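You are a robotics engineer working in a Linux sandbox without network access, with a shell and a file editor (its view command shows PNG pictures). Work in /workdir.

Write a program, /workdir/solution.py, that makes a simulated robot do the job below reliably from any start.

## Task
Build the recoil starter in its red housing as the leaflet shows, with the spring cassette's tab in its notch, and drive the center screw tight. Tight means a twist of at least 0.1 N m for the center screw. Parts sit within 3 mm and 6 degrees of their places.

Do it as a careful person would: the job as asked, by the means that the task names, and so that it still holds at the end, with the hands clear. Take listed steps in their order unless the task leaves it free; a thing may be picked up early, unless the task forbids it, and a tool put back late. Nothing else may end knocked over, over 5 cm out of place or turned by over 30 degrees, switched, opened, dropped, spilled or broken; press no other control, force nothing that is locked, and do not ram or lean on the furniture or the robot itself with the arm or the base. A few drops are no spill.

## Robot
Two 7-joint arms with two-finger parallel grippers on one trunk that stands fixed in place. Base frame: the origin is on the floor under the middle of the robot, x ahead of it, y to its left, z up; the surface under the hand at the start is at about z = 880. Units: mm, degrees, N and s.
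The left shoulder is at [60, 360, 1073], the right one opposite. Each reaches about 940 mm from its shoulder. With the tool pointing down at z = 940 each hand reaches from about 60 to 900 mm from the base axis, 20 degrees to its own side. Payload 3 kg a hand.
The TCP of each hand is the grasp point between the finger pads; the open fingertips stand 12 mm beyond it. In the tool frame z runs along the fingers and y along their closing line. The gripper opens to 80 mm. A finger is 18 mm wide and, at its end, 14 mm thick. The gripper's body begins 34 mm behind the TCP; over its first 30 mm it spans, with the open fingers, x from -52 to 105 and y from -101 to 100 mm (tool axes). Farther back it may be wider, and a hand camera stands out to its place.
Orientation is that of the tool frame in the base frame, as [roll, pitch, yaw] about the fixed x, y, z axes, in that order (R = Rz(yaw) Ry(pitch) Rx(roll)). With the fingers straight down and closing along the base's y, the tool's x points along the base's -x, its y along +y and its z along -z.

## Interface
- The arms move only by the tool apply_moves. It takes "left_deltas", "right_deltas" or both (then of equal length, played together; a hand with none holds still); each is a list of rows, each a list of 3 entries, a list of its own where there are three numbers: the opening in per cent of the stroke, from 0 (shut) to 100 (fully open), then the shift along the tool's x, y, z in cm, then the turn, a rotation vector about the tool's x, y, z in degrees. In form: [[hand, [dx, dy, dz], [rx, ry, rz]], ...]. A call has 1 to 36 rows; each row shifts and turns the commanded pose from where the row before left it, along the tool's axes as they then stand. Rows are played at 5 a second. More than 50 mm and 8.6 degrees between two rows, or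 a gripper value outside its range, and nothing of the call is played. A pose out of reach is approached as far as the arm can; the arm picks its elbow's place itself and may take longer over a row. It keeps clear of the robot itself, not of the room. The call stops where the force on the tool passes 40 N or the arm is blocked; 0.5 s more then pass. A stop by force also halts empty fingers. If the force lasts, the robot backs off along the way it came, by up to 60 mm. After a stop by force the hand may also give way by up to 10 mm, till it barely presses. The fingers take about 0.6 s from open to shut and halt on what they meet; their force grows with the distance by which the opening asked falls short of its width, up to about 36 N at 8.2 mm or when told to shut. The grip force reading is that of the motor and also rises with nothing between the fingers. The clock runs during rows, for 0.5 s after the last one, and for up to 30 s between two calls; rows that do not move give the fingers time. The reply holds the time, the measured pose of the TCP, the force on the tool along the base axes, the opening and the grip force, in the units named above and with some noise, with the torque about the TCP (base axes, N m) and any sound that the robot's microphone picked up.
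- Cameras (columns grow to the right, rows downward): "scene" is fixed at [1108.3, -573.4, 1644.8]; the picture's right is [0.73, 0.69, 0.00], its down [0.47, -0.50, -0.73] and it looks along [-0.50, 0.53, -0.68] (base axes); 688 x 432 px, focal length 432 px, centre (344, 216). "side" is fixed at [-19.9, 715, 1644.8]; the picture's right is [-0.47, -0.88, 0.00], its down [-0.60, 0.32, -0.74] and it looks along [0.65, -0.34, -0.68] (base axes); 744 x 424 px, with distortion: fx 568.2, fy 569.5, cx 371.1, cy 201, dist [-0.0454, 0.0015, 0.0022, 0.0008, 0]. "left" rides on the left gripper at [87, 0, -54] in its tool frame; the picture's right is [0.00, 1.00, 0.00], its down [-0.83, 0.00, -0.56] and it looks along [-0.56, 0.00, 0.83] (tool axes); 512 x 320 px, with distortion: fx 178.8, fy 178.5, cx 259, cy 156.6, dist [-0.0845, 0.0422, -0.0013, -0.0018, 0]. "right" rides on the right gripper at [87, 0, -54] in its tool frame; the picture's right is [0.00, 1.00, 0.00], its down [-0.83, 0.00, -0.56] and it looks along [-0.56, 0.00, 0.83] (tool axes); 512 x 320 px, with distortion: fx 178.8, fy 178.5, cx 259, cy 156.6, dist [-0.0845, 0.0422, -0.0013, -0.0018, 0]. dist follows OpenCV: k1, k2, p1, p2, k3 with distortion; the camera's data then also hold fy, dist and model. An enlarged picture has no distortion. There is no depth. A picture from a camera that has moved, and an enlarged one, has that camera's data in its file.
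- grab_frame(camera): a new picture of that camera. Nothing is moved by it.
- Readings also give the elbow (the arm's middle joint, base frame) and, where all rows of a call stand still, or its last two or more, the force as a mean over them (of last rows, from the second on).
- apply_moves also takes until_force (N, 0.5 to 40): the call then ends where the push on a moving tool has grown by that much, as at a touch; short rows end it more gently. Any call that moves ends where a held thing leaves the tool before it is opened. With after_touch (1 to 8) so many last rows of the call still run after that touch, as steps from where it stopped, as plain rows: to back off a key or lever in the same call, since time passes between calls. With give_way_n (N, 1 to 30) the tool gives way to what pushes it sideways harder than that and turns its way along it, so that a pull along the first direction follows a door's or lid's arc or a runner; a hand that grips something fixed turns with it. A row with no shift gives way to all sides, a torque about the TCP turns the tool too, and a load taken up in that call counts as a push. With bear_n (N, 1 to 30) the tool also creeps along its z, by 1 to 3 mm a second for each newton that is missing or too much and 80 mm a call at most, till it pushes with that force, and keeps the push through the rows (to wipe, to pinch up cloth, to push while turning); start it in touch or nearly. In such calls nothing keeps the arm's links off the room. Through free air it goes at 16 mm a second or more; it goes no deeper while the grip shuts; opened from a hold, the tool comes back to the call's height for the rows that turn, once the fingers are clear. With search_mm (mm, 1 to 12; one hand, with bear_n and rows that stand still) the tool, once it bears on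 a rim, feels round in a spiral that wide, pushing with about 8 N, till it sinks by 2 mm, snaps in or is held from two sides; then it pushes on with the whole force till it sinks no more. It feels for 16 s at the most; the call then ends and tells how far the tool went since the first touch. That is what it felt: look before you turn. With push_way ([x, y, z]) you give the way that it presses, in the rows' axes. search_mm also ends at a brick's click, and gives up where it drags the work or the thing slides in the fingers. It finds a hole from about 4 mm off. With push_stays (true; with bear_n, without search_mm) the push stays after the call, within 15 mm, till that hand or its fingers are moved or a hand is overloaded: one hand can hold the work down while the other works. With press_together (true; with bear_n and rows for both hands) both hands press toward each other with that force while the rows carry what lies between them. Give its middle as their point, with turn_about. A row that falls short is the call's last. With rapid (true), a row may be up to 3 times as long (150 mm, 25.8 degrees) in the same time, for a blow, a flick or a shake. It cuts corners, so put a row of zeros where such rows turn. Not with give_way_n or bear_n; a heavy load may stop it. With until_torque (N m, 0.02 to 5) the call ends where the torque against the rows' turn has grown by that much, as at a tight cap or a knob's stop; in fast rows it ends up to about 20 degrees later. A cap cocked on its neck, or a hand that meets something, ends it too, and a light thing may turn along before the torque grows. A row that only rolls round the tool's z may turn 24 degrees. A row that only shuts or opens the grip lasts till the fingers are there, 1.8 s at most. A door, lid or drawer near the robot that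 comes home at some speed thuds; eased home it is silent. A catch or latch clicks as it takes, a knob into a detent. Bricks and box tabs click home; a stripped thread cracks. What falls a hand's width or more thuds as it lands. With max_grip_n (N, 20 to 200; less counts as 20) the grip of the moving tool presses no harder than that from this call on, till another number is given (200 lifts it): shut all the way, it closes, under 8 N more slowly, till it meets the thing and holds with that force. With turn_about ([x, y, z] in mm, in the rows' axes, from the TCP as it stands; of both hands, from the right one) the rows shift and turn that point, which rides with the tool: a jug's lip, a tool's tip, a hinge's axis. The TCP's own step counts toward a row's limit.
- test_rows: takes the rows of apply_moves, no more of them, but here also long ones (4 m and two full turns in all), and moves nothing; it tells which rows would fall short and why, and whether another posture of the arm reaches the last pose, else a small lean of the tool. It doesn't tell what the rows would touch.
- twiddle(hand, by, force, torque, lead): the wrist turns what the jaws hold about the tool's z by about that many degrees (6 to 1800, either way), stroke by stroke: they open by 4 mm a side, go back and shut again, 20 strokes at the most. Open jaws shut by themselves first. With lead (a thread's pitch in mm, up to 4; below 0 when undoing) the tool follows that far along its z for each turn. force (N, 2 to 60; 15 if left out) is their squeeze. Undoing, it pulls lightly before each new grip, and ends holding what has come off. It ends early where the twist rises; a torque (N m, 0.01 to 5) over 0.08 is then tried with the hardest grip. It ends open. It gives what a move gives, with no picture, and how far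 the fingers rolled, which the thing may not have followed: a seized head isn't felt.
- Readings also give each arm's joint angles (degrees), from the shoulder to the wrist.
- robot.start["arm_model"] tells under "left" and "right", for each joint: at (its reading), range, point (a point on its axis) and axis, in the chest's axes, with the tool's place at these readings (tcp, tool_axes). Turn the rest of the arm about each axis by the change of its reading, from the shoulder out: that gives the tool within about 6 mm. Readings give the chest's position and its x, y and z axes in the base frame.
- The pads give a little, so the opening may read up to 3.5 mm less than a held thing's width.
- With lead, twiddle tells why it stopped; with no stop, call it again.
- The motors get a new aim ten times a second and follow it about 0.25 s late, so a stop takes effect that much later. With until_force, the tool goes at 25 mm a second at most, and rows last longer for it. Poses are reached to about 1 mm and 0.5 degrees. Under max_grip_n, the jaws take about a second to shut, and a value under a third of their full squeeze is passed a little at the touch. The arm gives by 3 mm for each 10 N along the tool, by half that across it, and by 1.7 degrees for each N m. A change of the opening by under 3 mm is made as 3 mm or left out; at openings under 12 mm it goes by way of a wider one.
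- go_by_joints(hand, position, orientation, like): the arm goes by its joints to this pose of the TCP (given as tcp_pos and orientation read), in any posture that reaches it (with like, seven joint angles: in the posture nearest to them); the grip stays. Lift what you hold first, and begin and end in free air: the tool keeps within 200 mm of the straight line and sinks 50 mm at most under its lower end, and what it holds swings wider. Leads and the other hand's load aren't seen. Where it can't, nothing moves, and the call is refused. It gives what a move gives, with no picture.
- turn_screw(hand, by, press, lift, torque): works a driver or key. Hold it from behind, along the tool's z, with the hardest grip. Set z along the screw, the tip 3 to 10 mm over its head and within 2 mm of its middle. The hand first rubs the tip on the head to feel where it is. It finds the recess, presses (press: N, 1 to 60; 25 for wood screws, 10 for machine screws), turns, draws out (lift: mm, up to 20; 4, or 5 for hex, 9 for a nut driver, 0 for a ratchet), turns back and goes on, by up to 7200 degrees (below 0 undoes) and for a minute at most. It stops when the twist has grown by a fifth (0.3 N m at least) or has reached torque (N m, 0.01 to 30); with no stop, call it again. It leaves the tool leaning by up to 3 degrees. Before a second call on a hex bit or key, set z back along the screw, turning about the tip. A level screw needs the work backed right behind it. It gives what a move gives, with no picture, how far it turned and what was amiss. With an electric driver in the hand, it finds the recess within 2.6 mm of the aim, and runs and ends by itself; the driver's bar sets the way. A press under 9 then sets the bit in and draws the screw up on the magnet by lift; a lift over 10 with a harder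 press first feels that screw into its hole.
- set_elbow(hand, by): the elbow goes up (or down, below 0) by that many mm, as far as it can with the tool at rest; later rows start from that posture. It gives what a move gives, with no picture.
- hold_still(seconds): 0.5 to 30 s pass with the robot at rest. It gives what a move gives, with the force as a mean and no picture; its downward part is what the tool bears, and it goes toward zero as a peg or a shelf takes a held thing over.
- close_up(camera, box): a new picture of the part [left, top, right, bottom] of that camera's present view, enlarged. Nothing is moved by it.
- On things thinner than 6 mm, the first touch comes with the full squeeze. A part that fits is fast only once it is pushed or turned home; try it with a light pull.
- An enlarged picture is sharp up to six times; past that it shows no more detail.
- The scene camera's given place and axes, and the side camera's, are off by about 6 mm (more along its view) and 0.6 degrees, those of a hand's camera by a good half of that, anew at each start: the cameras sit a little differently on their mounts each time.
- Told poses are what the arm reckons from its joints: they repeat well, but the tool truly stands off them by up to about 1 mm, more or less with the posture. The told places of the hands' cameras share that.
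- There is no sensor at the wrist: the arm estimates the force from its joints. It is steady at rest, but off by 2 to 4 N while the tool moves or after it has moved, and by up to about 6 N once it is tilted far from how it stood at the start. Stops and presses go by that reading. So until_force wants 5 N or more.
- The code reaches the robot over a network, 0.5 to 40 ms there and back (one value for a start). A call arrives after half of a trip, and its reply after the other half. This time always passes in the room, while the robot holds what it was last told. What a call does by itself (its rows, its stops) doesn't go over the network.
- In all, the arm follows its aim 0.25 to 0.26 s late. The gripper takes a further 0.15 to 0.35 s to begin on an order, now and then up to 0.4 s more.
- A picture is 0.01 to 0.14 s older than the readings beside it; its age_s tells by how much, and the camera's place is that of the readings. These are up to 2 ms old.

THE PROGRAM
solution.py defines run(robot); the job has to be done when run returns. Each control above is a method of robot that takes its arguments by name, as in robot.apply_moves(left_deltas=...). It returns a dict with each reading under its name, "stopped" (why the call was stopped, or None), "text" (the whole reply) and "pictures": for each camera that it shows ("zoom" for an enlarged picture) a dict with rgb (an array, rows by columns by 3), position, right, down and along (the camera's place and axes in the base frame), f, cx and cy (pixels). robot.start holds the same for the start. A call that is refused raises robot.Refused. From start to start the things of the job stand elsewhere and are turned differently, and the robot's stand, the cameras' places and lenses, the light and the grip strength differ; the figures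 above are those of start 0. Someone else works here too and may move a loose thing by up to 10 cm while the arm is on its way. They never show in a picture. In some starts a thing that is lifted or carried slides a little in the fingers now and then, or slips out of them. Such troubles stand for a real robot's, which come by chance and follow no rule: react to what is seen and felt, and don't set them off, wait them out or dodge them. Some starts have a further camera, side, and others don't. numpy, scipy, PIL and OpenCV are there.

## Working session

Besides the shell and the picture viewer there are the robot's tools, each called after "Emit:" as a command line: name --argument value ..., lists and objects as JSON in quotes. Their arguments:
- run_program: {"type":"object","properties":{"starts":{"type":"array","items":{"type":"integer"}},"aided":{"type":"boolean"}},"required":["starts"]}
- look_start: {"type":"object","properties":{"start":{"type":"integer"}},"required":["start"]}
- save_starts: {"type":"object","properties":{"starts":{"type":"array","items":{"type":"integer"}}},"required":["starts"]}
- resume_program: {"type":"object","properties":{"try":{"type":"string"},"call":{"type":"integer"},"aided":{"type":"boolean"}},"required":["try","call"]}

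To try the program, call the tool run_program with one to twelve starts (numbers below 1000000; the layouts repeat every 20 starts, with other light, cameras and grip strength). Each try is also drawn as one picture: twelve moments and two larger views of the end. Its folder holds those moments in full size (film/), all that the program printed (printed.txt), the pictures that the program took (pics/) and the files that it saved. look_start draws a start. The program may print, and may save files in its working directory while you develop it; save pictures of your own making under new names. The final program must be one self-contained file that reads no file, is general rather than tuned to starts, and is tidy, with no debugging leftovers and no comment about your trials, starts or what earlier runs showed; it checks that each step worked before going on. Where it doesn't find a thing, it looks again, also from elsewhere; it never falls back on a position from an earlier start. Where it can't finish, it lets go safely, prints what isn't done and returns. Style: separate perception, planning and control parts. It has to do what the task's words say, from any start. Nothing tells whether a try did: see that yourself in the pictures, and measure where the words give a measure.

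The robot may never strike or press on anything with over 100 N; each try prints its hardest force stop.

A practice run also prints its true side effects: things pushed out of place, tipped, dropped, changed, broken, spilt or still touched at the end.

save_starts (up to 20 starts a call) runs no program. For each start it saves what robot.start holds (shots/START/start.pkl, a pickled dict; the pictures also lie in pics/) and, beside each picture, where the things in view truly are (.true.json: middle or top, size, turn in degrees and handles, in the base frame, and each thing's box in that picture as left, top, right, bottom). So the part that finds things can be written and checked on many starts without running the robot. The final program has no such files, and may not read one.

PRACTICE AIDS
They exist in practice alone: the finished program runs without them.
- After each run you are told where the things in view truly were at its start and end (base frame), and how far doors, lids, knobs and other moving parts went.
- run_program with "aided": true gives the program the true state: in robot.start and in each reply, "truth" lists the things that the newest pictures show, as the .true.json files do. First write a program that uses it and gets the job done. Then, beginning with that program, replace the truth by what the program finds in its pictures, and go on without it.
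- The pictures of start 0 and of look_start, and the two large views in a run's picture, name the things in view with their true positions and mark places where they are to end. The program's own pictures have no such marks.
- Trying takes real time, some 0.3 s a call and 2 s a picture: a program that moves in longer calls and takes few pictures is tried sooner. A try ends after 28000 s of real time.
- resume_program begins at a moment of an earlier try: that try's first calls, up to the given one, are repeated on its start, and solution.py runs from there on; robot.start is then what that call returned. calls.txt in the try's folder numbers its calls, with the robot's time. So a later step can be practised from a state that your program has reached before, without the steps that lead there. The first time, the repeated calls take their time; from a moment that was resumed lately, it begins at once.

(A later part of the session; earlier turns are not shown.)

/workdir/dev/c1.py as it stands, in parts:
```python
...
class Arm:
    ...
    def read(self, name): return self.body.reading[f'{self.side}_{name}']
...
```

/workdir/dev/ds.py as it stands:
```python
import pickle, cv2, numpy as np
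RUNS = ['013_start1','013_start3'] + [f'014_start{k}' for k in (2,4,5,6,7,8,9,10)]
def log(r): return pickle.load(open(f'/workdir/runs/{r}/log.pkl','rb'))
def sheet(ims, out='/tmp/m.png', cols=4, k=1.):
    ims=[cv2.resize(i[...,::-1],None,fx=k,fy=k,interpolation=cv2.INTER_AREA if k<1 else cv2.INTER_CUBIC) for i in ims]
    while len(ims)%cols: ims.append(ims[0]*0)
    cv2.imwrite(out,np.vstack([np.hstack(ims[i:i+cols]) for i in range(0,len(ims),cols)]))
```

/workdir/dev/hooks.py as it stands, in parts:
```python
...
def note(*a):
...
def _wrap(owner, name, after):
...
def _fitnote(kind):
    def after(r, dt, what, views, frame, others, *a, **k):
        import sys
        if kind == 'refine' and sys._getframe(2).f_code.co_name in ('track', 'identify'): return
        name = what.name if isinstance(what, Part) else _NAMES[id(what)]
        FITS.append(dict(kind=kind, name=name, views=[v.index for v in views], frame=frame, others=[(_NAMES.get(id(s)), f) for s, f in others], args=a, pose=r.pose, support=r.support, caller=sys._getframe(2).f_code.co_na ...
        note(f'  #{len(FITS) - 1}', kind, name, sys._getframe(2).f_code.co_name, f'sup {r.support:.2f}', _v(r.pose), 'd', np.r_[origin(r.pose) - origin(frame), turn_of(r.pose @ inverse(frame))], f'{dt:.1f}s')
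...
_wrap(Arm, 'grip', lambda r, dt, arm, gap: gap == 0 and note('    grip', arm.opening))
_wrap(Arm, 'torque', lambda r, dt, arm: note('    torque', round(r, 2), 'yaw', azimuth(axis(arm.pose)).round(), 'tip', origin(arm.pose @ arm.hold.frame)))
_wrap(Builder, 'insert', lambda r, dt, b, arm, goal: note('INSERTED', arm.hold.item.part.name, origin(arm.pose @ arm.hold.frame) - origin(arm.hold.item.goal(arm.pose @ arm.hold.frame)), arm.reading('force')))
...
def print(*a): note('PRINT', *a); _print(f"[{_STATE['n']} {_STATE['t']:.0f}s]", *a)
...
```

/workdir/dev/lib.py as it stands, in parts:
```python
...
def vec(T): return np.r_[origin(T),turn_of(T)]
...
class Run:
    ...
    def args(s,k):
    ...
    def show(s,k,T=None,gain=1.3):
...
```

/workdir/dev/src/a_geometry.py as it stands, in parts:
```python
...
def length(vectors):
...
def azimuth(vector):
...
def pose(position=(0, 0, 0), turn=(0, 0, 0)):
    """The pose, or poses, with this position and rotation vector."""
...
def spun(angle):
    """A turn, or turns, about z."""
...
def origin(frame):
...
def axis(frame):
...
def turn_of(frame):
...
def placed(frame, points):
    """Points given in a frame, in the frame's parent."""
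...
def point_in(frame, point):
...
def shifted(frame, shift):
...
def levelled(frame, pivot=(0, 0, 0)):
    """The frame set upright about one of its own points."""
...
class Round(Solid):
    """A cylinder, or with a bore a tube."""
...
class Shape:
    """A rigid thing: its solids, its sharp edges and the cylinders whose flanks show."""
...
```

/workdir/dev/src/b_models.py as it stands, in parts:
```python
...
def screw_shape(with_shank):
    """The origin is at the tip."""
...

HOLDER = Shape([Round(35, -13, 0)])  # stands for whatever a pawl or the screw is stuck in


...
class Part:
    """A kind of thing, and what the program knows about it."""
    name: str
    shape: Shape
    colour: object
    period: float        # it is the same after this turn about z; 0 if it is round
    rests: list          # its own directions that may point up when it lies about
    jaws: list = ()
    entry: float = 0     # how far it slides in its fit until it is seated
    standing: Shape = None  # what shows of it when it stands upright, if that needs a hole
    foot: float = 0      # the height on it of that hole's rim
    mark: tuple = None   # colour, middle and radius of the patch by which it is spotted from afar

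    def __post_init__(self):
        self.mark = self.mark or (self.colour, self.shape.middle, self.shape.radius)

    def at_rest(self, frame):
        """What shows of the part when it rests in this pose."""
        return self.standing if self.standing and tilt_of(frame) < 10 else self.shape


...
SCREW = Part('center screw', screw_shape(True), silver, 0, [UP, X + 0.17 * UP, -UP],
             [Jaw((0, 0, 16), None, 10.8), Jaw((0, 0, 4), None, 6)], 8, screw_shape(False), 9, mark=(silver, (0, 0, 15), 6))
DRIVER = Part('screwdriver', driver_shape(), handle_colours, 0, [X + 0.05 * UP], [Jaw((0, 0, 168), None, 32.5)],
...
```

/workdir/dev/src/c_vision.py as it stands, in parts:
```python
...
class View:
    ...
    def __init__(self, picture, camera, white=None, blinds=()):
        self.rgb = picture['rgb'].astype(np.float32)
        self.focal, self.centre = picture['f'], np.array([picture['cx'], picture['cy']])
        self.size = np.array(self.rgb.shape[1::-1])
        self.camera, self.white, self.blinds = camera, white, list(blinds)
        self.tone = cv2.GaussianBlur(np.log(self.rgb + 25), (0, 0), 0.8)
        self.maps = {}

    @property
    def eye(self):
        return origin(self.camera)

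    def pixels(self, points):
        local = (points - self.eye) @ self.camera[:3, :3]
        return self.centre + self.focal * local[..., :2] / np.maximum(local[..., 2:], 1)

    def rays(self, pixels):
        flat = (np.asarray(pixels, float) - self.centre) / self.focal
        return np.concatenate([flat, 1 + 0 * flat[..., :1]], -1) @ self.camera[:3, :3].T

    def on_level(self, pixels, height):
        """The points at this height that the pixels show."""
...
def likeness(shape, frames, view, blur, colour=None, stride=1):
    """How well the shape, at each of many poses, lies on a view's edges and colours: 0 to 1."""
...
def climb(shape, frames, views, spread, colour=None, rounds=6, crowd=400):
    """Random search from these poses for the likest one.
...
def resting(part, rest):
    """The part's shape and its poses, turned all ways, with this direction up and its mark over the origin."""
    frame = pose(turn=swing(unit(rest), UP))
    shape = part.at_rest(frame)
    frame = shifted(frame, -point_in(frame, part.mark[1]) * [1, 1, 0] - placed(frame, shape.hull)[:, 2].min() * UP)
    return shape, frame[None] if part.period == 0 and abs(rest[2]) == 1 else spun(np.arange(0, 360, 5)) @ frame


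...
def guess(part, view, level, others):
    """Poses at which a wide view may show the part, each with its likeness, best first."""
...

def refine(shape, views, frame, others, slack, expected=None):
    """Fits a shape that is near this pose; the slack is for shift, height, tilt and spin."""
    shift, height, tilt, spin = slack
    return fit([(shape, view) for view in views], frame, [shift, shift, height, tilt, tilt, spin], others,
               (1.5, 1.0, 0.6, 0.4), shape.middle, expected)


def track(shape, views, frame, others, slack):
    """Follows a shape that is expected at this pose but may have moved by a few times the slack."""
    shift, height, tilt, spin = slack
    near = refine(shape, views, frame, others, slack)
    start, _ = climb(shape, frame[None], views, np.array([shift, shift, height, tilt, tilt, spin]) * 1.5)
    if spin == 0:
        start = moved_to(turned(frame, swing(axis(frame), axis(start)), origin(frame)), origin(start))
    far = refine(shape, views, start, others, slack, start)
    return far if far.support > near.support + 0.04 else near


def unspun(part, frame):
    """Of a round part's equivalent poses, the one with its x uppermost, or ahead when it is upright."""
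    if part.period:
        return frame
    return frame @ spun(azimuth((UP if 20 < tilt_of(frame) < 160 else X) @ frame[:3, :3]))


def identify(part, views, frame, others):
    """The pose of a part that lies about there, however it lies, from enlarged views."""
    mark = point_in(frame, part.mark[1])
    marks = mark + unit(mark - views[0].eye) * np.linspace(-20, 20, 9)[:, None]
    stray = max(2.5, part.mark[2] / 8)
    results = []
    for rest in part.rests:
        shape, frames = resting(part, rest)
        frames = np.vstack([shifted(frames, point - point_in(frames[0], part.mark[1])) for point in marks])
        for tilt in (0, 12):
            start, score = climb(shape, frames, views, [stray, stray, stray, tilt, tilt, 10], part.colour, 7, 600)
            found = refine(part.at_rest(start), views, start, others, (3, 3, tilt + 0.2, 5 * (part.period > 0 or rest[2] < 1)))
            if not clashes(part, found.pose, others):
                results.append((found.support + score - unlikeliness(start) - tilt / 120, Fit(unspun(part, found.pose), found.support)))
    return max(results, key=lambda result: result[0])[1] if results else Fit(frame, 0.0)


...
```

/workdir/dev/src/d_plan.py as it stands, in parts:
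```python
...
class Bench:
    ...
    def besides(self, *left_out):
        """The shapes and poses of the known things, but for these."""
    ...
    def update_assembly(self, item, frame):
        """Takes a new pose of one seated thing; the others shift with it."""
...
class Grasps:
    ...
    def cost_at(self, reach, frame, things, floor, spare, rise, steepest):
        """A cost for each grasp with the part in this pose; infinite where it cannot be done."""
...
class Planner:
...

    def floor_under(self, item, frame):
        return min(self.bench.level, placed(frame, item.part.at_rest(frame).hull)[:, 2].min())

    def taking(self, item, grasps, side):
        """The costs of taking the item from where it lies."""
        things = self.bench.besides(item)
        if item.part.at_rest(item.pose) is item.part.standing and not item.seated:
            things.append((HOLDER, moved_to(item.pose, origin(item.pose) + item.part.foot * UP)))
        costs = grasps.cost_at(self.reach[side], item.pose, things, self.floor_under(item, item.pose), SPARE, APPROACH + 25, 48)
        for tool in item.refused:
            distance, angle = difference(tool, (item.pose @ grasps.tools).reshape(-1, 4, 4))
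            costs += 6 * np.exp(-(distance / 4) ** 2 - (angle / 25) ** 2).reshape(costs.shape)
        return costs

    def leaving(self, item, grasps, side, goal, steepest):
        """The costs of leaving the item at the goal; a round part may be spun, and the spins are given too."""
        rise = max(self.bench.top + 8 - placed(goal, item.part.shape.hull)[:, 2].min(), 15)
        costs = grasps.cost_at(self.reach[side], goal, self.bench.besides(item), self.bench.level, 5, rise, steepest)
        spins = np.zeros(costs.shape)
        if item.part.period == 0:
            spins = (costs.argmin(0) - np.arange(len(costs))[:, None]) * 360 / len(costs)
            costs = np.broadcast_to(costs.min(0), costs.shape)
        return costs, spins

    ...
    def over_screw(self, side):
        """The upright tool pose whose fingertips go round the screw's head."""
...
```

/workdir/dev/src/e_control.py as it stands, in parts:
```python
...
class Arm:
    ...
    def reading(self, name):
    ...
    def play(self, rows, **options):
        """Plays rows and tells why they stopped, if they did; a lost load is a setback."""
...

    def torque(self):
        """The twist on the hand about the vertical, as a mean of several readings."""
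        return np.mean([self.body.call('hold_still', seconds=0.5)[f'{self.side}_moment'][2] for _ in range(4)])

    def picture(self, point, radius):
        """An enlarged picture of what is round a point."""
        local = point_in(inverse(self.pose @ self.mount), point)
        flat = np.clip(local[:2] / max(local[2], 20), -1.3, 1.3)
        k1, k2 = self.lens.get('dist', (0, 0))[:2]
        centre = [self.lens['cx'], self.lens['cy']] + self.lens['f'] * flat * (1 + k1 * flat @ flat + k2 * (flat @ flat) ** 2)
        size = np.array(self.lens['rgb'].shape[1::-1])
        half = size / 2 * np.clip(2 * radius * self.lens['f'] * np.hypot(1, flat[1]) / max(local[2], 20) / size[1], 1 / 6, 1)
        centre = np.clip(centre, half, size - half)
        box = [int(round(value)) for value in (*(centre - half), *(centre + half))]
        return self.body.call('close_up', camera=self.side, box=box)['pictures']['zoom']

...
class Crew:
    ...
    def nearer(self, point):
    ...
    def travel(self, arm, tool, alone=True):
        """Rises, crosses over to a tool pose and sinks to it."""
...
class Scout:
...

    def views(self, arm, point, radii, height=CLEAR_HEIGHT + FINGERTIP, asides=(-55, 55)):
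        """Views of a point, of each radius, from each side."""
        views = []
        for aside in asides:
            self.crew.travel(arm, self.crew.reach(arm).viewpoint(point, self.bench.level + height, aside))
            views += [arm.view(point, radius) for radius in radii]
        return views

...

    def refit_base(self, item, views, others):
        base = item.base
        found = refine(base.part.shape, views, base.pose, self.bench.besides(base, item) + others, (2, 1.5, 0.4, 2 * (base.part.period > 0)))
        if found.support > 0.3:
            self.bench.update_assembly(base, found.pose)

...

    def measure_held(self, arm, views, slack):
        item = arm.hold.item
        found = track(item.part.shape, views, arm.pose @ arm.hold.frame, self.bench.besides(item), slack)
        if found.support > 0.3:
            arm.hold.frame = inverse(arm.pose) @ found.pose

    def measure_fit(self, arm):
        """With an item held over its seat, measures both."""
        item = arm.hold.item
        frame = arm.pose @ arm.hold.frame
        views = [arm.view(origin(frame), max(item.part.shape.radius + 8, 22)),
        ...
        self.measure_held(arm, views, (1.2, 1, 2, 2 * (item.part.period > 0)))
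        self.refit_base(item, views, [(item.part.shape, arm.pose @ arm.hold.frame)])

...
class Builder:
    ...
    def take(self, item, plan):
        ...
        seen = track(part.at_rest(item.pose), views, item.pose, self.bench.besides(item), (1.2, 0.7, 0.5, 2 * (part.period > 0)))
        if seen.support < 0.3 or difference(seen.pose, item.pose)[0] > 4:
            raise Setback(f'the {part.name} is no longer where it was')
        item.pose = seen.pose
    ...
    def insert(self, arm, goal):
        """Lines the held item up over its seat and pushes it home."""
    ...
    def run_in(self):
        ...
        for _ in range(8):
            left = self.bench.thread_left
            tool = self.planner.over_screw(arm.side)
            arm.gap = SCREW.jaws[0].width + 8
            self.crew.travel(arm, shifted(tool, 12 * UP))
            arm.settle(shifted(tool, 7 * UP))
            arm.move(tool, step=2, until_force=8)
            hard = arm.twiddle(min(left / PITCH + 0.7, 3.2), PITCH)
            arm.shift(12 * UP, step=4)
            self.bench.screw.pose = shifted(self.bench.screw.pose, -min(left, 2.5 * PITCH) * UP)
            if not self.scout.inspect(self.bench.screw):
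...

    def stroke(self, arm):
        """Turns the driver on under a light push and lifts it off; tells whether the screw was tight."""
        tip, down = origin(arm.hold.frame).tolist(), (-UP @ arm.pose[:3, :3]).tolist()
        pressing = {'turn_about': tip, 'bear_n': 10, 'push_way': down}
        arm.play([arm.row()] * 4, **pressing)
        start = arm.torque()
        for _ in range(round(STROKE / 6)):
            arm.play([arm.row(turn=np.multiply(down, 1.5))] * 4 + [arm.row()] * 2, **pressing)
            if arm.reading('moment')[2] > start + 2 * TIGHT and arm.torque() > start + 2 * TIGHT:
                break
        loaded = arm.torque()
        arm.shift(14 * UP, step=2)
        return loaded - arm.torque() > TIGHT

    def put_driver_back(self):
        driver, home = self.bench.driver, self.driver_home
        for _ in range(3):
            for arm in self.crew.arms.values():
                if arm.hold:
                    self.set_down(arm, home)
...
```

```bash
cd /workdir && cat > /tmp/t3.py <<'EOF'
exec(open('/workdir/dev/lib.py').read())
for n in ('015_start0','015_start2'):
    r=Run(n); print(n)
    for k,f in enumerate(r.fits):
        if f['kind']=='identify' or (f['caller']=='refit_base' and len(f['views'])==4):
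            what,V,_,O=r.args(k); shape=what.at_rest(f['pose']) if isinstance(what,Part) else what
            out=[]
            for vs in (V[:len(V)//2],V[len(V)//2:]):
                g=refine(shape,vs,f['pose'],O,(3,3,1,2)); g=refine(shape,vs,g.pose,O,(3,3,1,2)); out.append(f"{origin(g.pose).round(1)} {turn_of(g.pose@inverse(f['pose'])).round(1)} {g.support:.2f}")
            print(f"{k:3} {f['name'][:12]:12} {V[0].e['side'][0]}",origin(f['pose']).round(1),f"{f['support']:.2f} |",' | '.join(out))
EOF
OMP_NUM_THREADS=1 python /tmp/t3.py
```

```text
015_start0
  0 housing      r [768.2 -19.9 889.5] 0.93 | [768.2 -20.  889.6] [-0.  0. -0.] 0.94 | [767.9 -19.6 889.7] [-0.   0.1 -0. ] 0.92
  1 spring casse l [788.4 271.1 887.5] 0.64 | [786.9 269.9 889.7] [-1.6  1.   0.5] 0.73 | [788.8 270.  886. ] [-1.2 -0.9  0.4] 0.76
  5 housing      r [768.6 -19.6 888.1] 0.57 | [768.5 -20.5 889.2] [-0.7  0.3  0.3] 0.94 | [768.5 -19.4 889.8] [-0.6  0.4  0.4] 0.94
  7 rope reel    l [767.9 161.5 888.7] 0.91 | [768.2 161.7 888.2] [ 0.2 -0.2  0.1] 0.93 | [767.9 161.6 888.9] [-0.2 -0.  -0.2] 0.90
  9 rope reel    l [768.7 111.7 905.2] 0.71 | [768.3 111.4 905.5] [-0.   0.1  0.1] 0.70 | [768.7 111.9 905.4] [-0.1  0.2 -0.1] 0.71
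 13 housing      r [768.4 -20.3 888.3] 0.43 | [768.6 -20.3 890.1] [-0.8 -0.3 -0.1] 0.70 | [768.9 -19.9 888.4] [-0.7  0.4 -0.4] 0.64
 15 rope reel    r [768.7 -19.5 905.6] 0.86 | [768.8 -19.4 905.7] [ 0.3 -0.2  0.2] 0.91 | [770.3 -20.2 904.2] [-0.4 -0.3 -0.5] 0.91
 19 housing      r [768.  -19.1 889.1] 0.91 | [767.9 -19.5 889.4] [-0.3 -0.1  0.1] 0.92 | [767.7 -18.8 889.1] [0.1 0.2 0. ] 0.91
 21 friction col r [ 836.7 -210.1  889.2] 0.52 | [ 839.5 -206.7  885.5] [-0.4  0.1 -0. ] 0.54 | [ 837.9 -211.   887.6] [0.1 0.3 0. ] 0.88
 25 housing      r [769.1 -20.7 888.6] 0.73 | [768.6 -21.2 888.7] [-0.3  0.4  0.3] 0.86 | [768.8 -19.9 889.4] [0.1 0.3 0.4] 0.90
 27 pawl         r [ 762.  -172.3  903. ] 0.81 | [ 762.3 -171.5  902.1] [ 0.4 -0.3 -0.2] 0.99 | [ 763.3 -172.7  902.3] [-0.4 -0.6  0.1] 1.00
 31 rope reel    r [769.1 -20.2 904.3] 0.77 | [769.2 -19.8 904.1] [ 0. -0. -0.] 0.86 | [769.5 -20.4 903.9] [-0.  -0.2  0.3] 0.72
 33 pawl         r [ 762.2 -219.9  903.1] 0.78 | [ 762.6 -219.   902. ] [ 0.6 -0.4 -0.4] 0.99 | [ 763.9 -220.3  902.5] [-0.6 -0.5  0.1] 1.00
 37 rope reel    r [769.1 -19.9 904.3] 0.76 | [769.  -20.2 904.5] [-0.   0.1 -0.1] 0.84 | [769.  -19.8 904.3] [-0.4  0.  -0.3] 0.74
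 39 friction pla r [ 840.9 -299.7  889.2] 0.73 | [ 841.5 -298.4  887.3] [ 0.2 -0.2 -0. ] 0.89 | [ 842.6 -301.2  887.2] [0.2 0.1 0. ] 0.93
 43 housing      r [768.6 -20.6 888.8] 0.70 | [768.  -20.7 888.6] [ 0.2 -0.5  0.4] 0.94 | [768.8 -20.5 889.2] [ 0.  -0.1 -0.2] 0.69
 45 center screw r [ 769.2 -269.5  891. ] 0.68 | [ 768.3 -270.9  892.7] [-0.1 -0.   0. ] 0.91 | [ 769.7 -269.7  891.1] [-0.3 -0.3  0. ] 0.55
 49 friction pla r [767.5 -21.  937.8] 0.63 | [767.5 -20.1 937.1] [ 0.3 -0.2 -0. ] 0.72 | [768.1 -21.1 937.6] [-0.  -0.6  0. ] 0.65
 51 friction pla r [767.7 -19.7 937.3] 0.72 | [767.7 -19.8 937.4] [ 0.8 -0.2  0. ] 0.64 | [767.9 -19.8 937.1] [-0.2 -0.2 -0. ] 0.82
 53 friction pla r [767.1 -20.  937.7] 0.63 | [766.9 -19.7 937.1] [ 0.7 -0.1 -0. ] 0.68 | [768.3 -20.2 937. ] [-0.  -0.3  0. ] 0.68
 55 friction pla r [767.5 -20.5 937.7] 0.49 | [767.5 -19.6 936.8] [ 1.  -0.4  0. ] 0.62 | [769.1 -20.8 937.6] [ 0.2 -0.7  0. ] 0.66
 57 screwdriver  r [ 692.3 -348.2  896.4] 0.75 | [ 692.3 -349.2  896.7] [ 0.3 -0.   0.1] 0.79 | [ 692.  -346.6  896.7] [ 1.3 -0.1  0.8] 0.84
 77 screwdriver  r [ 694.3 -347.   892.8] 0.83 | [ 694.8 -347.5  891.9] [ 0.6 -0.   0.2] 0.91 | [ 692.1 -344.5  896. ] [ 0.5 -0.   0.5] 0.84
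015_start2
  0 housing      r [768.4 -20.8 888.4] 0.92 | [768.7 -20.4 888.1] [-0.  0. -0.] 0.93 | [768.1 -20.9 888.4] [ 0.1  0.2 -0. ] 0.92
  1 spring casse l [787.7 271.7 888.8] 0.73 | [787.  271.  889.8] [-0.9  0.3 -0.1] 0.75 | [788.4 271.  887.7] [-0.5 -0.9 -0.4] 0.74
  5 housing      r [768.8 -20.8 888.3] 0.92 | [768.9 -20.6 888.2] [-0. -0. -0.] 0.92 | [768.6 -20.8 888.3] [0.1 0.  0. ] 0.93
  7 rope reel    l [767.6 161.8 889.2] 0.86 | [767.9 162.  888.9] [ 0.2 -0.2  0.2] 0.88 | [767.6 161.7 889. ] [-0.2 -0.1 -0.4] 0.77
 11 housing      r [768.7 -20.9 888.3] 0.91 | [768.8 -20.6 888.1] [ 0. -0.  0.] 0.93 | [768.6 -21.  888.3] [ 0.2  0.  -0. ] 0.92
 13 friction col r [ 838.  -211.   888.6] 0.83 | [ 838.5 -210.3  887.4] [-0.2  0.1 -0. ] 0.85 | [ 838.1 -211.1  888.4] [ 0.2  0.3 -0. ] 0.84
 17 housing      r [768.7 -20.8 888.3] 0.88 | [768.9 -20.4 888.1] [0. 0. 0.] 0.92 | [768.8 -21.  888.1] [ 0.1 -0.1 -0.1] 0.89
 19 pawl         r [ 780.7 -219.3  902. ] 0.38 | [ 781.9 -218.   900.4] [-0.3 -1.   0.8] 0.45 | [ 779.9 -218.6  903. ] [-0.2  0.5  0.7] 0.41
 20 pawl         r [ 762.1 -172.8  901.3] 0.99 | [ 762.5 -172.   900.3] [ 0.7 -0.3 -0.3] 0.99 | [ 762.6 -173.3  900.3] [-0.3 -0.3  0.3] 1.00
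 24 rope reel    r [769.3 -20.6 903.4] 0.75 | [769.5 -20.7 903.4] [ 0.3  0.4 -1.6] 0.76 | [769.2 -20.6 903.5] [-0.1  0.  -0.3] 0.80
 26 pawl         r [ 762.3 -220.6  901.3] 0.99 | [ 762.6 -220.1  900.7] [ 0.7 -0.3 -0.2] 0.99 | [ 762.8 -221.   900.6] [-0.4 -0.5  0.2] 1.00
 30 rope reel    r [768.8 -20.7 903.6] 0.74 | [768.9 -20.1 902.9] [ 0.4 -0.  -0.5] 0.82 | [768.8 -20.7 903.7] [-0.1  0.  -0.1] 0.74
 32 friction pla r [ 839.7 -300.7  888.3] 0.73 | [ 840.9 -299.4  886.4] [ 0.   0.1 -0. ] 0.90 | [ 840.4 -301.7  886.8] [ 0.2 -0.1  0. ] 0.95
 38 housing      r [768.1 -20.9 888.1] 0.94 | [768.2 -20.6 888. ] [ 0. -0.  0.] 0.94 | [768.  -21.  888.2] [ 0.2 -0.  -0.1] 0.96
 40 center screw r [ 781.8 -283.3  870.4] 0.36 | [ 782.4 -283.2  870.3] [-0.  0.  0.] 0.12 | [ 782.4 -283.9  869.3] [0.  0.3 0. ] 0.57
 41 center screw r [ 767.7 -271.   892.4] 0.97 | [ 768.1 -270.6  891.8] [-0.   0.1  0. ] 0.93 | [ 767.3 -270.8  892.6] [0.1 0.5 0. ] 0.94
 45 friction pla r [767.5 -21.4 936.4] 0.77 | [767.8 -20.1 935.4] [ 0.4 -0.3 -0. ] 0.74 | [767.7 -21.5 936.1] [-0.3 -0.2 -0. ] 0.77
 47 friction pla r [768.  -21.5 936.8] 0.65 | [768.4 -20.3 935.8] [ 0.6 -0.   0. ] 0.76 | [768.3 -21.8 936.1] [-0.6 -0.1 -0. ] 0.73
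 49 friction pla r [767.9 -21.5 936.6] 0.68 | [768.7 -19.4 935.1] [ 0.   0.5 -0. ] 0.81 | [768.2 -21.6 936.3] [-0.3 -0.3  0. ] 0.71
 51 friction pla r [767.7 -21.7 936.3] 0.65 | [768.1 -20.2 935.2] [-0.   0.4 -0. ] 0.61 | [767.7 -21.7 936.3] [-0.1 -0.1  0. ] 0.78
 53 screwdriver  r [ 691.3 -349.2  895.6] 0.71 | [ 691.1 -349.4  895.6] [ 0.2  0.  -0.3] 0.81 | [ 690.8 -347.7  895.4] [ 1.4 -0.1  0.7] 0.81
 63 screwdriver  r [ 683.6 -346.9  895.6] 0.86 | [ 683.1 -347.5  897.2] [-0.3  0.  -0.1] 0.94 | [ 682.7 -345.2  896.1] [ 1.5 -0.1  0.9] 0.86
```

```bash
cd /workdir && cat > dev/edit.py <<'EOF'
import glob
def sub(letter, old, new, count=1):
    p=glob.glob(f'/workdir/dev/src/{letter}_*.py')[0]; s=open(p).read()
    assert s.count(old)>=1, ('missing', old[:70])
    assert count==0 or s.count(old)==count, ('ambiguous', s.count(old), old[:70])
    open(p,'w').write(s.replace(old,new))
def between(letter, start, end, new):
    p=glob.glob(f'/workdir/dev/src/{letter}_*.py')[0]; s=open(p).read()
    assert s.count(start)==1, ('start', s.count(start), start)
    i=s.index(start); j=s.index(end,i+len(start)) if end else len(s)
    open(p,'w').write(s[:i]+new+s[j:])
EOF
python - <<'EOF'
import sys; sys.path.insert(0,'/workdir/dev')
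from edit import *
sub('b',"""HOLDER = Shape([Round(35, -13, 0)])  # stands for whatever a pawl or the screw is stuck in
""","""# The board that the housing is pegged to, with the rack for the pawls and the screw, in the housing's frame.
JOB_BOARD = Shape([box((-112, 112), (-345, 345), (-9, 0)), box((-16, 16), (-265, -135), (0, 13))])
""")
sub('b',"""    foot: float = 0      # the height on it of that hole's rim
""","")
sub('b',"screw_shape(False), 9, mark","screw_shape(False), mark")
sub('c',"""    frame = shifted(frame, -point_in(frame, part.mark[1]) * [1, 1, 0] - placed(frame, shape.hull)[:, 2].min() * UP)""",
"""    frame = shifted(frame, -point_in(frame, part.mark[1]) * [1, 1, 0] - placed(frame, part.shape.hull)[:, 2].min() * UP)""")
between('c','def refine(','def track(','''def refine(shape, views, frame, others, slack, expected=None):
    """Fits a shape that is near this pose; the slack is for shift, height, tilt and spin.

    The arm's own error differs a little from view to view, so the support is
    taken from each view by itself.
    """
    shift, height, tilt, spin = slack
    found = fit([(shape, view) for view in views], frame, [shift, shift, height, tilt, tilt, spin], others,
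                (1.5, 1.0, 0.6, 0.4), shape.middle, expected)
    if length(views[0].eye - views[-1].eye) > 5:
        found.support = np.mean([fit([(shape, view)], found.pose, [0.3] * 6, others, (0.8, 0.4), shape.middle).support
                                 for view in views])
    return found


''')
sub('c','''def unspun(part, frame):''','''def align(views, shape, frame, others):
    """Moves the cameras of views from one place, so that they show the shape at just this pose."""
    found = track(shape, views, frame, others, (1.5, 1.5, 0.3, 0.5))
    for view in views if found.support > 0.4 else ():
        view.camera = frame @ inverse(found.pose) @ view.camera


def respun(part, views, found, others):
    """Checks a fit's spin, which only small features may show, against all others."""
    if not part.period:
        return found
    shape, pivot = part.at_rest(found.pose), np.asarray(part.mark[1], float)
    frames = found.pose @ pose(pivot) @ spun(np.arange(15, part.period - 14, 1.5)) @ pose(-pivot)
    start = frames[np.argmax(sum(likeness(shape, frames, view, 0.8) for view in views))]
    start, _ = climb(shape, start[None], views, [1.5, 1.5, 1.5, 0, 0, 3], rounds=4, crowd=200)
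    other = refine(shape, views, start, others, (2, 2, 0.5, 4))
    return other if other.support > found.support + 0.03 else found


def unspun(part, frame):''')
sub('c',"""    return max(results, key=lambda result: result[0])[1] if results else Fit(frame, 0.0)""",
"""    return respun(part, views, max(results, key=lambda result: result[0])[1], others) if results else Fit(frame, 0.0)""")
between('d',"""        things = self.bench.besides(item)
        if item.part.at_rest""","        costs = grasps.cost_at(","        things = self.obstacles(item)\n")
sub('d',"goal, self.bench.besides(item), self.bench.level, 5,","goal, self.obstacles(item), self.bench.level, 5,")
sub('d',"    def floor_under(",'''    def obstacles(self, item):
        return [*self.bench.besides(item), (JOB_BOARD, levelled(self.bench.housing.pose))]

    def floor_under(''')
between('e','    def refit_base(','    def measure_held(','''    def refit_base(self, item, views, frame):
        """Measures what the item sits on or is to sit on, with the item in this pose."""
        base, others = item.base, [*self.bench.besides(item.base, item), (item.part.shape, frame)]
        found = track(base.part.shape, views, levelled(base.pose), others, (1.5, 1.5, 0.3, 1.5 * bool(base.part.period)))
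        if found.support > FAINT:
            self.bench.update_assembly(base, found.pose)

    def inspect(self, item):
        """Measures an item that was put on its seat, and what it sits on; tells whether it showed there."""
        part, housing, views = item.part, self.bench.housing, []
        for aside in ASIDES:
            pair = self.views(self.crew.nearer(item.middle), item.middle, (part.shape.radius + 10, 88), asides=[aside])
            align(pair, HOUSING.shape, housing.pose, self.bench.besides(housing))
            views += pair
        if item.base is not housing:
            self.refit_base(item, views, item.pose)
        others = self.bench.besides(item)
        found = track(part.at_rest(item.pose), views, item.pose, others, (1.5, 2, 2, 3 * bool(part.period)))
        found = respun(part, views, found, others)
        item.pose = found.pose
        return found.support > CERTAIN

''')
sub('e',"self.refit_base(item, views, [(item.part.shape, arm.pose @ arm.hold.frame)])","self.refit_base(item, views, arm.pose @ arm.hold.frame)")
sub('e',"asides=(-55, 55)","asides=ASIDES")
sub('e',"PECKS = ","FAINT = 0.35     # below this support, a thing is not where it was expected\nASIDES = (-55, 55)\nPECKS = ")
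sub('e',"if found.support > 0.3:\n            arm.hold","if found.support > FAINT:\n            arm.hold")
sub('e',"seen.support < 0.3 or","seen.support < FAINT or")
between('e',"    def torque(self):","    def picture(",'''    @property
    def torque(self):
        """The twist on the hand about the vertical."""
        return self.reading('moment')[2]

''')
between('e',"    def stroke(self, arm):","    def put_driver_back(",'''    def stroke(self, arm):
        """Turns the driver on under a light push and lifts it off; tells whether the screw was tight."""
        tip, down = origin(arm.hold.frame).tolist(), (-UP @ arm.pose[:3, :3]).tolist()

        def turn(angle):
            rows = [arm.row(turn=np.multiply(down, angle / 4))] * 4 + [arm.row()] * 2
            arm.play(rows, turn_about=tip, bear_n=10, push_way=down)
            return arm.torque

        idle = loaded = turn(0)
        for _ in range(round(STROKE / 6)):
            loaded = turn(6)
            if loaded > idle + 2.2 * TIGHT:
                break
        turn(-6)
        arm.shift(18 * UP, step=2)
        return loaded - arm.torque > TIGHT

''')
sub('e',"""            left = self.bench.thread_left
            tool = self.planner.over_screw(arm.side)
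            arm.gap = SCREW.jaws[0].width + 8
            self.crew.travel(arm, shifted(tool, 12 * UP))
""","""            arm.gap = SCREW.jaws[0].width + 8
            self.crew.travel(arm, shifted(self.planner.over_screw(arm.side), 14 * UP))
            self.scout.refit_base(self.bench.screw, [arm.view(self.bench.plate.middle, 32)], self.bench.screw.pose)
            left, tool = self.bench.thread_left, self.planner.over_screw(arm.side)
""")
sub('e',"min(left / PITCH + 0.7, 3.2)","min(left / PITCH + 0.7, 2.7)")
sub('e',"-min(left, 2.5 * PITCH) * UP","-min(left, 2.7 * PITCH) * UP")
s=open('/workdir/dev/hooks.py').read()
i=s.index("_wrap(Arm, 'torque'"); j=s.index('\n',i)
s=s[:i]+"_wrap(Arm, 'play', lambda r, dt, arm, rows, **k: 'bear_n' in k and note('    torque', arm.torque, 'yaw', azimuth(axis(arm.pose)).round(), 'tip', origin(arm.pose @ arm.hold.frame)))\n_wrap(Builder, 'stroke', lambda r, dt, b, arm: note('STROKE', r, arm.torque, origin(arm.pose @ arm.hold.frame)))"+s[j:]
s=s.replace("in ('track', 'identify')","in ('track', 'identify', 'respun')")
open('/workdir/dev/hooks.py','w').write(s)
EOF
cat > /tmp/t4.py <<'EOF'
exec(open('/workdir/dev/lib.py').read())
import time
for n in ('015_start0','015_start2'):
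    r=Run(n); print(n)
    for k,f in enumerate(r.fits):
        if f['kind']=='identify':
            t=time.time(); g=identify(*r.args(k)); print(f"{k:3} {f['name'][:12]:12}",vec(f['pose']).round(1),f"{f['support']:.2f} |",vec(g.pose).round(1),f'{g.support:.2f}',round(time.time()-t,1))
    for i in (3,4):
        v=r.view(i)
        for p in (PAWL,SCREW): print(p.name,[(origin(f).round().tolist(),turn_of(f).round().tolist(),round(float(s),2)) for f,s in guess(p,v,889,[(HOUSING.shape,pose([768,-20,889]))])[:3]])
EOF
OMP_NUM_THREADS=1 python /tmp/t4.py
```

```text
015_start0
  0 housing      [768.2 -19.9 889.5  -0.1  -0.1 120. ] 0.93 | [768.2 -19.9 889.5  -0.1  -0.1 120. ] 0.93 1.0
  1 spring casse [788.4 271.1 887.5  -0.1   0.1  53.3] 0.64 | [788.4 271.1 887.5  -0.1   0.1  53.3] 0.66 0.6
  7 rope reel    [ 767.9  161.5  888.7    0.1   -0.2 -159.8] 0.91 | [ 767.9  161.5  888.7    0.1   -0.2 -159.8] 0.91 0.7
  9 rope reel    [768.7 111.7 905.2  -2.9 -17.3 -44.3] 0.71 | [768.7 111.7 905.3 -11.1 -13.1  16.7] 0.92 0.7
 15 rope reel    [768.7 -19.5 905.6   0.2  -0.1  61. ] 0.86 | [768.7 -19.5 905.6   0.2  -0.1  61. ] 0.87 0.6
 21 friction col [ 836.7 -210.1  889.2    0.1    0.1    0. ] 0.52 | [ 836.7 -210.1  889.2    0.1    0.1    0. ] 0.56 0.7
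 27 pawl         [ 762.  -172.3  903.     0.     0.    -0.2] 0.81 | [ 762.  -172.3  903.     0.     0.    -0.2] 1.00 1.4
 33 pawl         [ 762.2 -219.9  903.1    0.     0.     0. ] 0.78 | [ 762.2 -219.9  903.1    0.     0.     0. ] 0.78 1.4
 39 friction pla [ 840.9 -299.7  889.2   -0.2   -0.     0. ] 0.73 | [ 840.9 -299.7  889.2   -0.2   -0.     0. ] 0.81 0.7
 45 center screw [ 769.2 -269.5  891.     0.    -0.    -0. ] 0.68 | [ 769.2 -269.5  891.     0.    -0.    -0. ] 0.67 0.8
 57 screwdriver  [ 692.3 -348.2  896.4  -67.5  -66.9  -71. ] 0.75 | [ 692.3 -348.2  896.4  -67.5  -66.9  -71. ] 0.78 0.4
 77 screwdriver  [ 694.3 -347.   892.8  -65.7  -65.7  -71.6] 0.83 | [ 692.1 -347.6  897.3  -67.9  -66.7  -71.3] 0.75 0.4
pawl [([903.0, 411.0, 883.0], [0.0, -0.0, -86.0], 0.47), ([904.0, 374.0, 892.0], [-66.0, -74.0, 74.0], 0.44), ([943.0, 50.0, 882.0], [0.0, -0.0, -96.0], 0.38)]
center screw [([767.0, 243.0, 887.0], [0.0, 0.0, 0.0], 0.69), ([762.0, -2.0, 937.0], [0.0, 0.0, 9.0], 0.58), ([680.0, 257.0, 898.0], [0.0, -0.0, -1.0], 0.51)]
pawl [([764.0, -220.0, 900.0], [0.0, 0.0, 1.0], 0.73), ([766.0, -169.0, 895.0], [0.0, -0.0, -3.0], 0.69), ([958.0, -149.0, 879.0], [0.0, 0.0, 9.0], 0.45)]
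center screw [([773.0, -272.0, 885.0], [0.0, 0.0, 31.0], 0.65), ([760.0, -44.0, 938.0], [0.0, -0.0, -8.0], 0.56), ([962.0, -86.0, 887.0], [51.0, -68.0, 61.0], 0.34)]
015_start2
  0 housing      [768.4 -20.8 888.4   0.    0.3 119.9] 0.92 | [768.4 -20.8 888.4   0.    0.3 119.9] 0.93 0.9
  1 spring casse [787.7 271.7 888.8  -0.   -0.1  54.3] 0.73 | [787.7 271.7 888.8  -0.   -0.1  54.3] 0.76 0.6
  7 rope reel    [767.6 161.8 889.2  -0.1   0.   20.3] 0.86 | [767.6 161.8 889.2  -0.1   0.   20.3] 0.85 0.7
 13 friction col [ 838.  -211.   888.6   -0.1    0.1   -0. ] 0.83 | [ 838.  -211.   888.6   -0.1    0.1   -0. ] 0.84 0.7
 19 pawl         [ 780.7 -219.3  902.    -7.9 -126.8  127.1] 0.38 | [ 780.7 -219.3  902.    -7.9 -126.8  127.1] 0.41 1.4
 20 pawl         [ 762.1 -172.8  901.3    0.     0.    -0.4] 0.99 | [ 762.1 -172.8  901.3    0.     0.    -0.4] 0.99 1.3
 26 pawl         [ 762.3 -220.6  901.3    0.    -0.    -0.4] 0.99 | [ 762.3 -220.6  901.3    0.    -0.    -0.4] 0.99 1.5
 32 friction pla [ 839.7 -300.7  888.3    0.1    0.1    0. ] 0.73 | [ 839.7 -300.7  888.3    0.1    0.1    0. ] 0.79 0.8
 40 center screw [ 781.8 -283.3  870.4   -0.     0.    -0. ] 0.36 | [ 781.8 -283.3  870.4   -0.     0.    -0. ] 0.36 0.9
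 41 center screw [ 767.7 -271.   892.4   -0.     0.    -0. ] 0.97 | [ 767.7 -271.   892.4   -0.     0.    -0. ] 0.95 0.9
 53 screwdriver  [ 691.3 -349.2  895.6  -67.5  -66.8  -71.1] 0.71 | [ 691.3 -349.2  895.6  -67.5  -66.8  -71.1] 0.75 0.4
 63 screwdriver  [ 683.6 -346.9  895.6  -69.4  -65.6  -73. ] 0.86 | [ 683.6 -346.9  895.6  -69.4  -65.6  -73. ] 0.86 0.4
pawl [([905.0, 376.0, 890.0], [-68.0, -71.0, 71.0], 0.46), ([901.0, 409.0, 884.0], [0.0, -0.0, -86.0], 0.43), ([938.0, 33.0, 883.0], [0.0, -0.0, -84.0], 0.41)]
center screw [([767.0, 243.0, 886.0], [0.0, -0.0, -30.0], 0.7), ([814.0, 42.0, 890.0], [0.0, -0.0, -24.0], 0.61), ([926.0, 400.0, 888.0], [0.0, 0.0, 30.0], 0.56)]
pawl [([764.0, -220.0, 898.0], [0.0, -0.0, -1.0], 0.75), ([762.0, -172.0, 900.0], [0.0, -0.0, -0.0], 0.66), ([921.0, -73.0, 895.0], [0.0, -0.0, -83.0], 0.44)]
center screw [([774.0, -273.0, 881.0], [0.0, 0.0, 2.0], 0.57), ([761.0, -37.0, 936.0], [0.0, 0.0, 21.0], 0.53), ([831.0, -217.0, 895.0], [-61.0, -63.0, -72.0], 0.36)]
```

```bash
cd /workdir && grep -n 'guess pawl\|#19\|#20' runs/015_start2/events.txt | cut -c1-220; cat > /tmp/t5.py <<'EOF'
exec(open('/workdir/dev/lib.py').read())
r=Run('015_start2'); a=r.show(19); print(vec(r.fits[19]['frame']))
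r=Run('015_start0'); sheet(a+r.show(21)+r.show(45),cols=2,k=1)
EOF
OMP_NUM_THREADS=1 python /tmp/t5.py
```

```text
14:[27 33s]   guess pawl 3 [([908.0, 378.0, 887.0], 90, 0.46), ([907.0, 414.0, 878.0], 0, 0.43), ([946.0, 40.0, 876.0], 0, 0.38)] 0.5s
15:[27 33s]   guess pawl 4 [([765.0, -220.0, 893.0], 0, 0.75), ([763.0, -172.0, 897.0], 0, 0.65), ([928.0, -68.0, 888.0], 0, 0.44)] 0.7s
16:[27 33s]   guess pawl 3 [([908.0, 378.0, 887.0], 90, 0.46), ([907.0, 414.0, 878.0], 0, 0.43), ([946.0, 40.0, 876.0], 0, 0.38)] 0.5s
17:[27 33s]   guess pawl 4 [([762.0, -220.0, 902.0], 0, 0.76), ([763.0, -172.0, 897.0], 0, 0.65), ([928.0, -68.0, 888.0], 0, 0.44)] 0.7s
59:[136 192s]   #19 identify pawl examine sup 0.38 [780.7, -219.3, 902.0, -7.9, -126.8, 127.1] d [  15.4    0.6    9.2    8.5  126.9 -127.2] 1.3s
60:[138 195s]   guess pawl 34 [([765.0, -170.0, 893.0], 0, 0.66), ([930.0, -67.0, 887.0], 0, 0.44), ([986.0, -153.0, 874.0], 0, 0.41)] 0.8s
61:[142 199s]   #20 identify pawl examine sup 0.99 [762.1, -172.8, 901.3, 0.0, 0.0, -0.4] d [-3.  -2.5  8.7  0.   0.   0.3] 1.2s
[ 765.31 -219.86  892.81    0.     -0.     -0.55]
```

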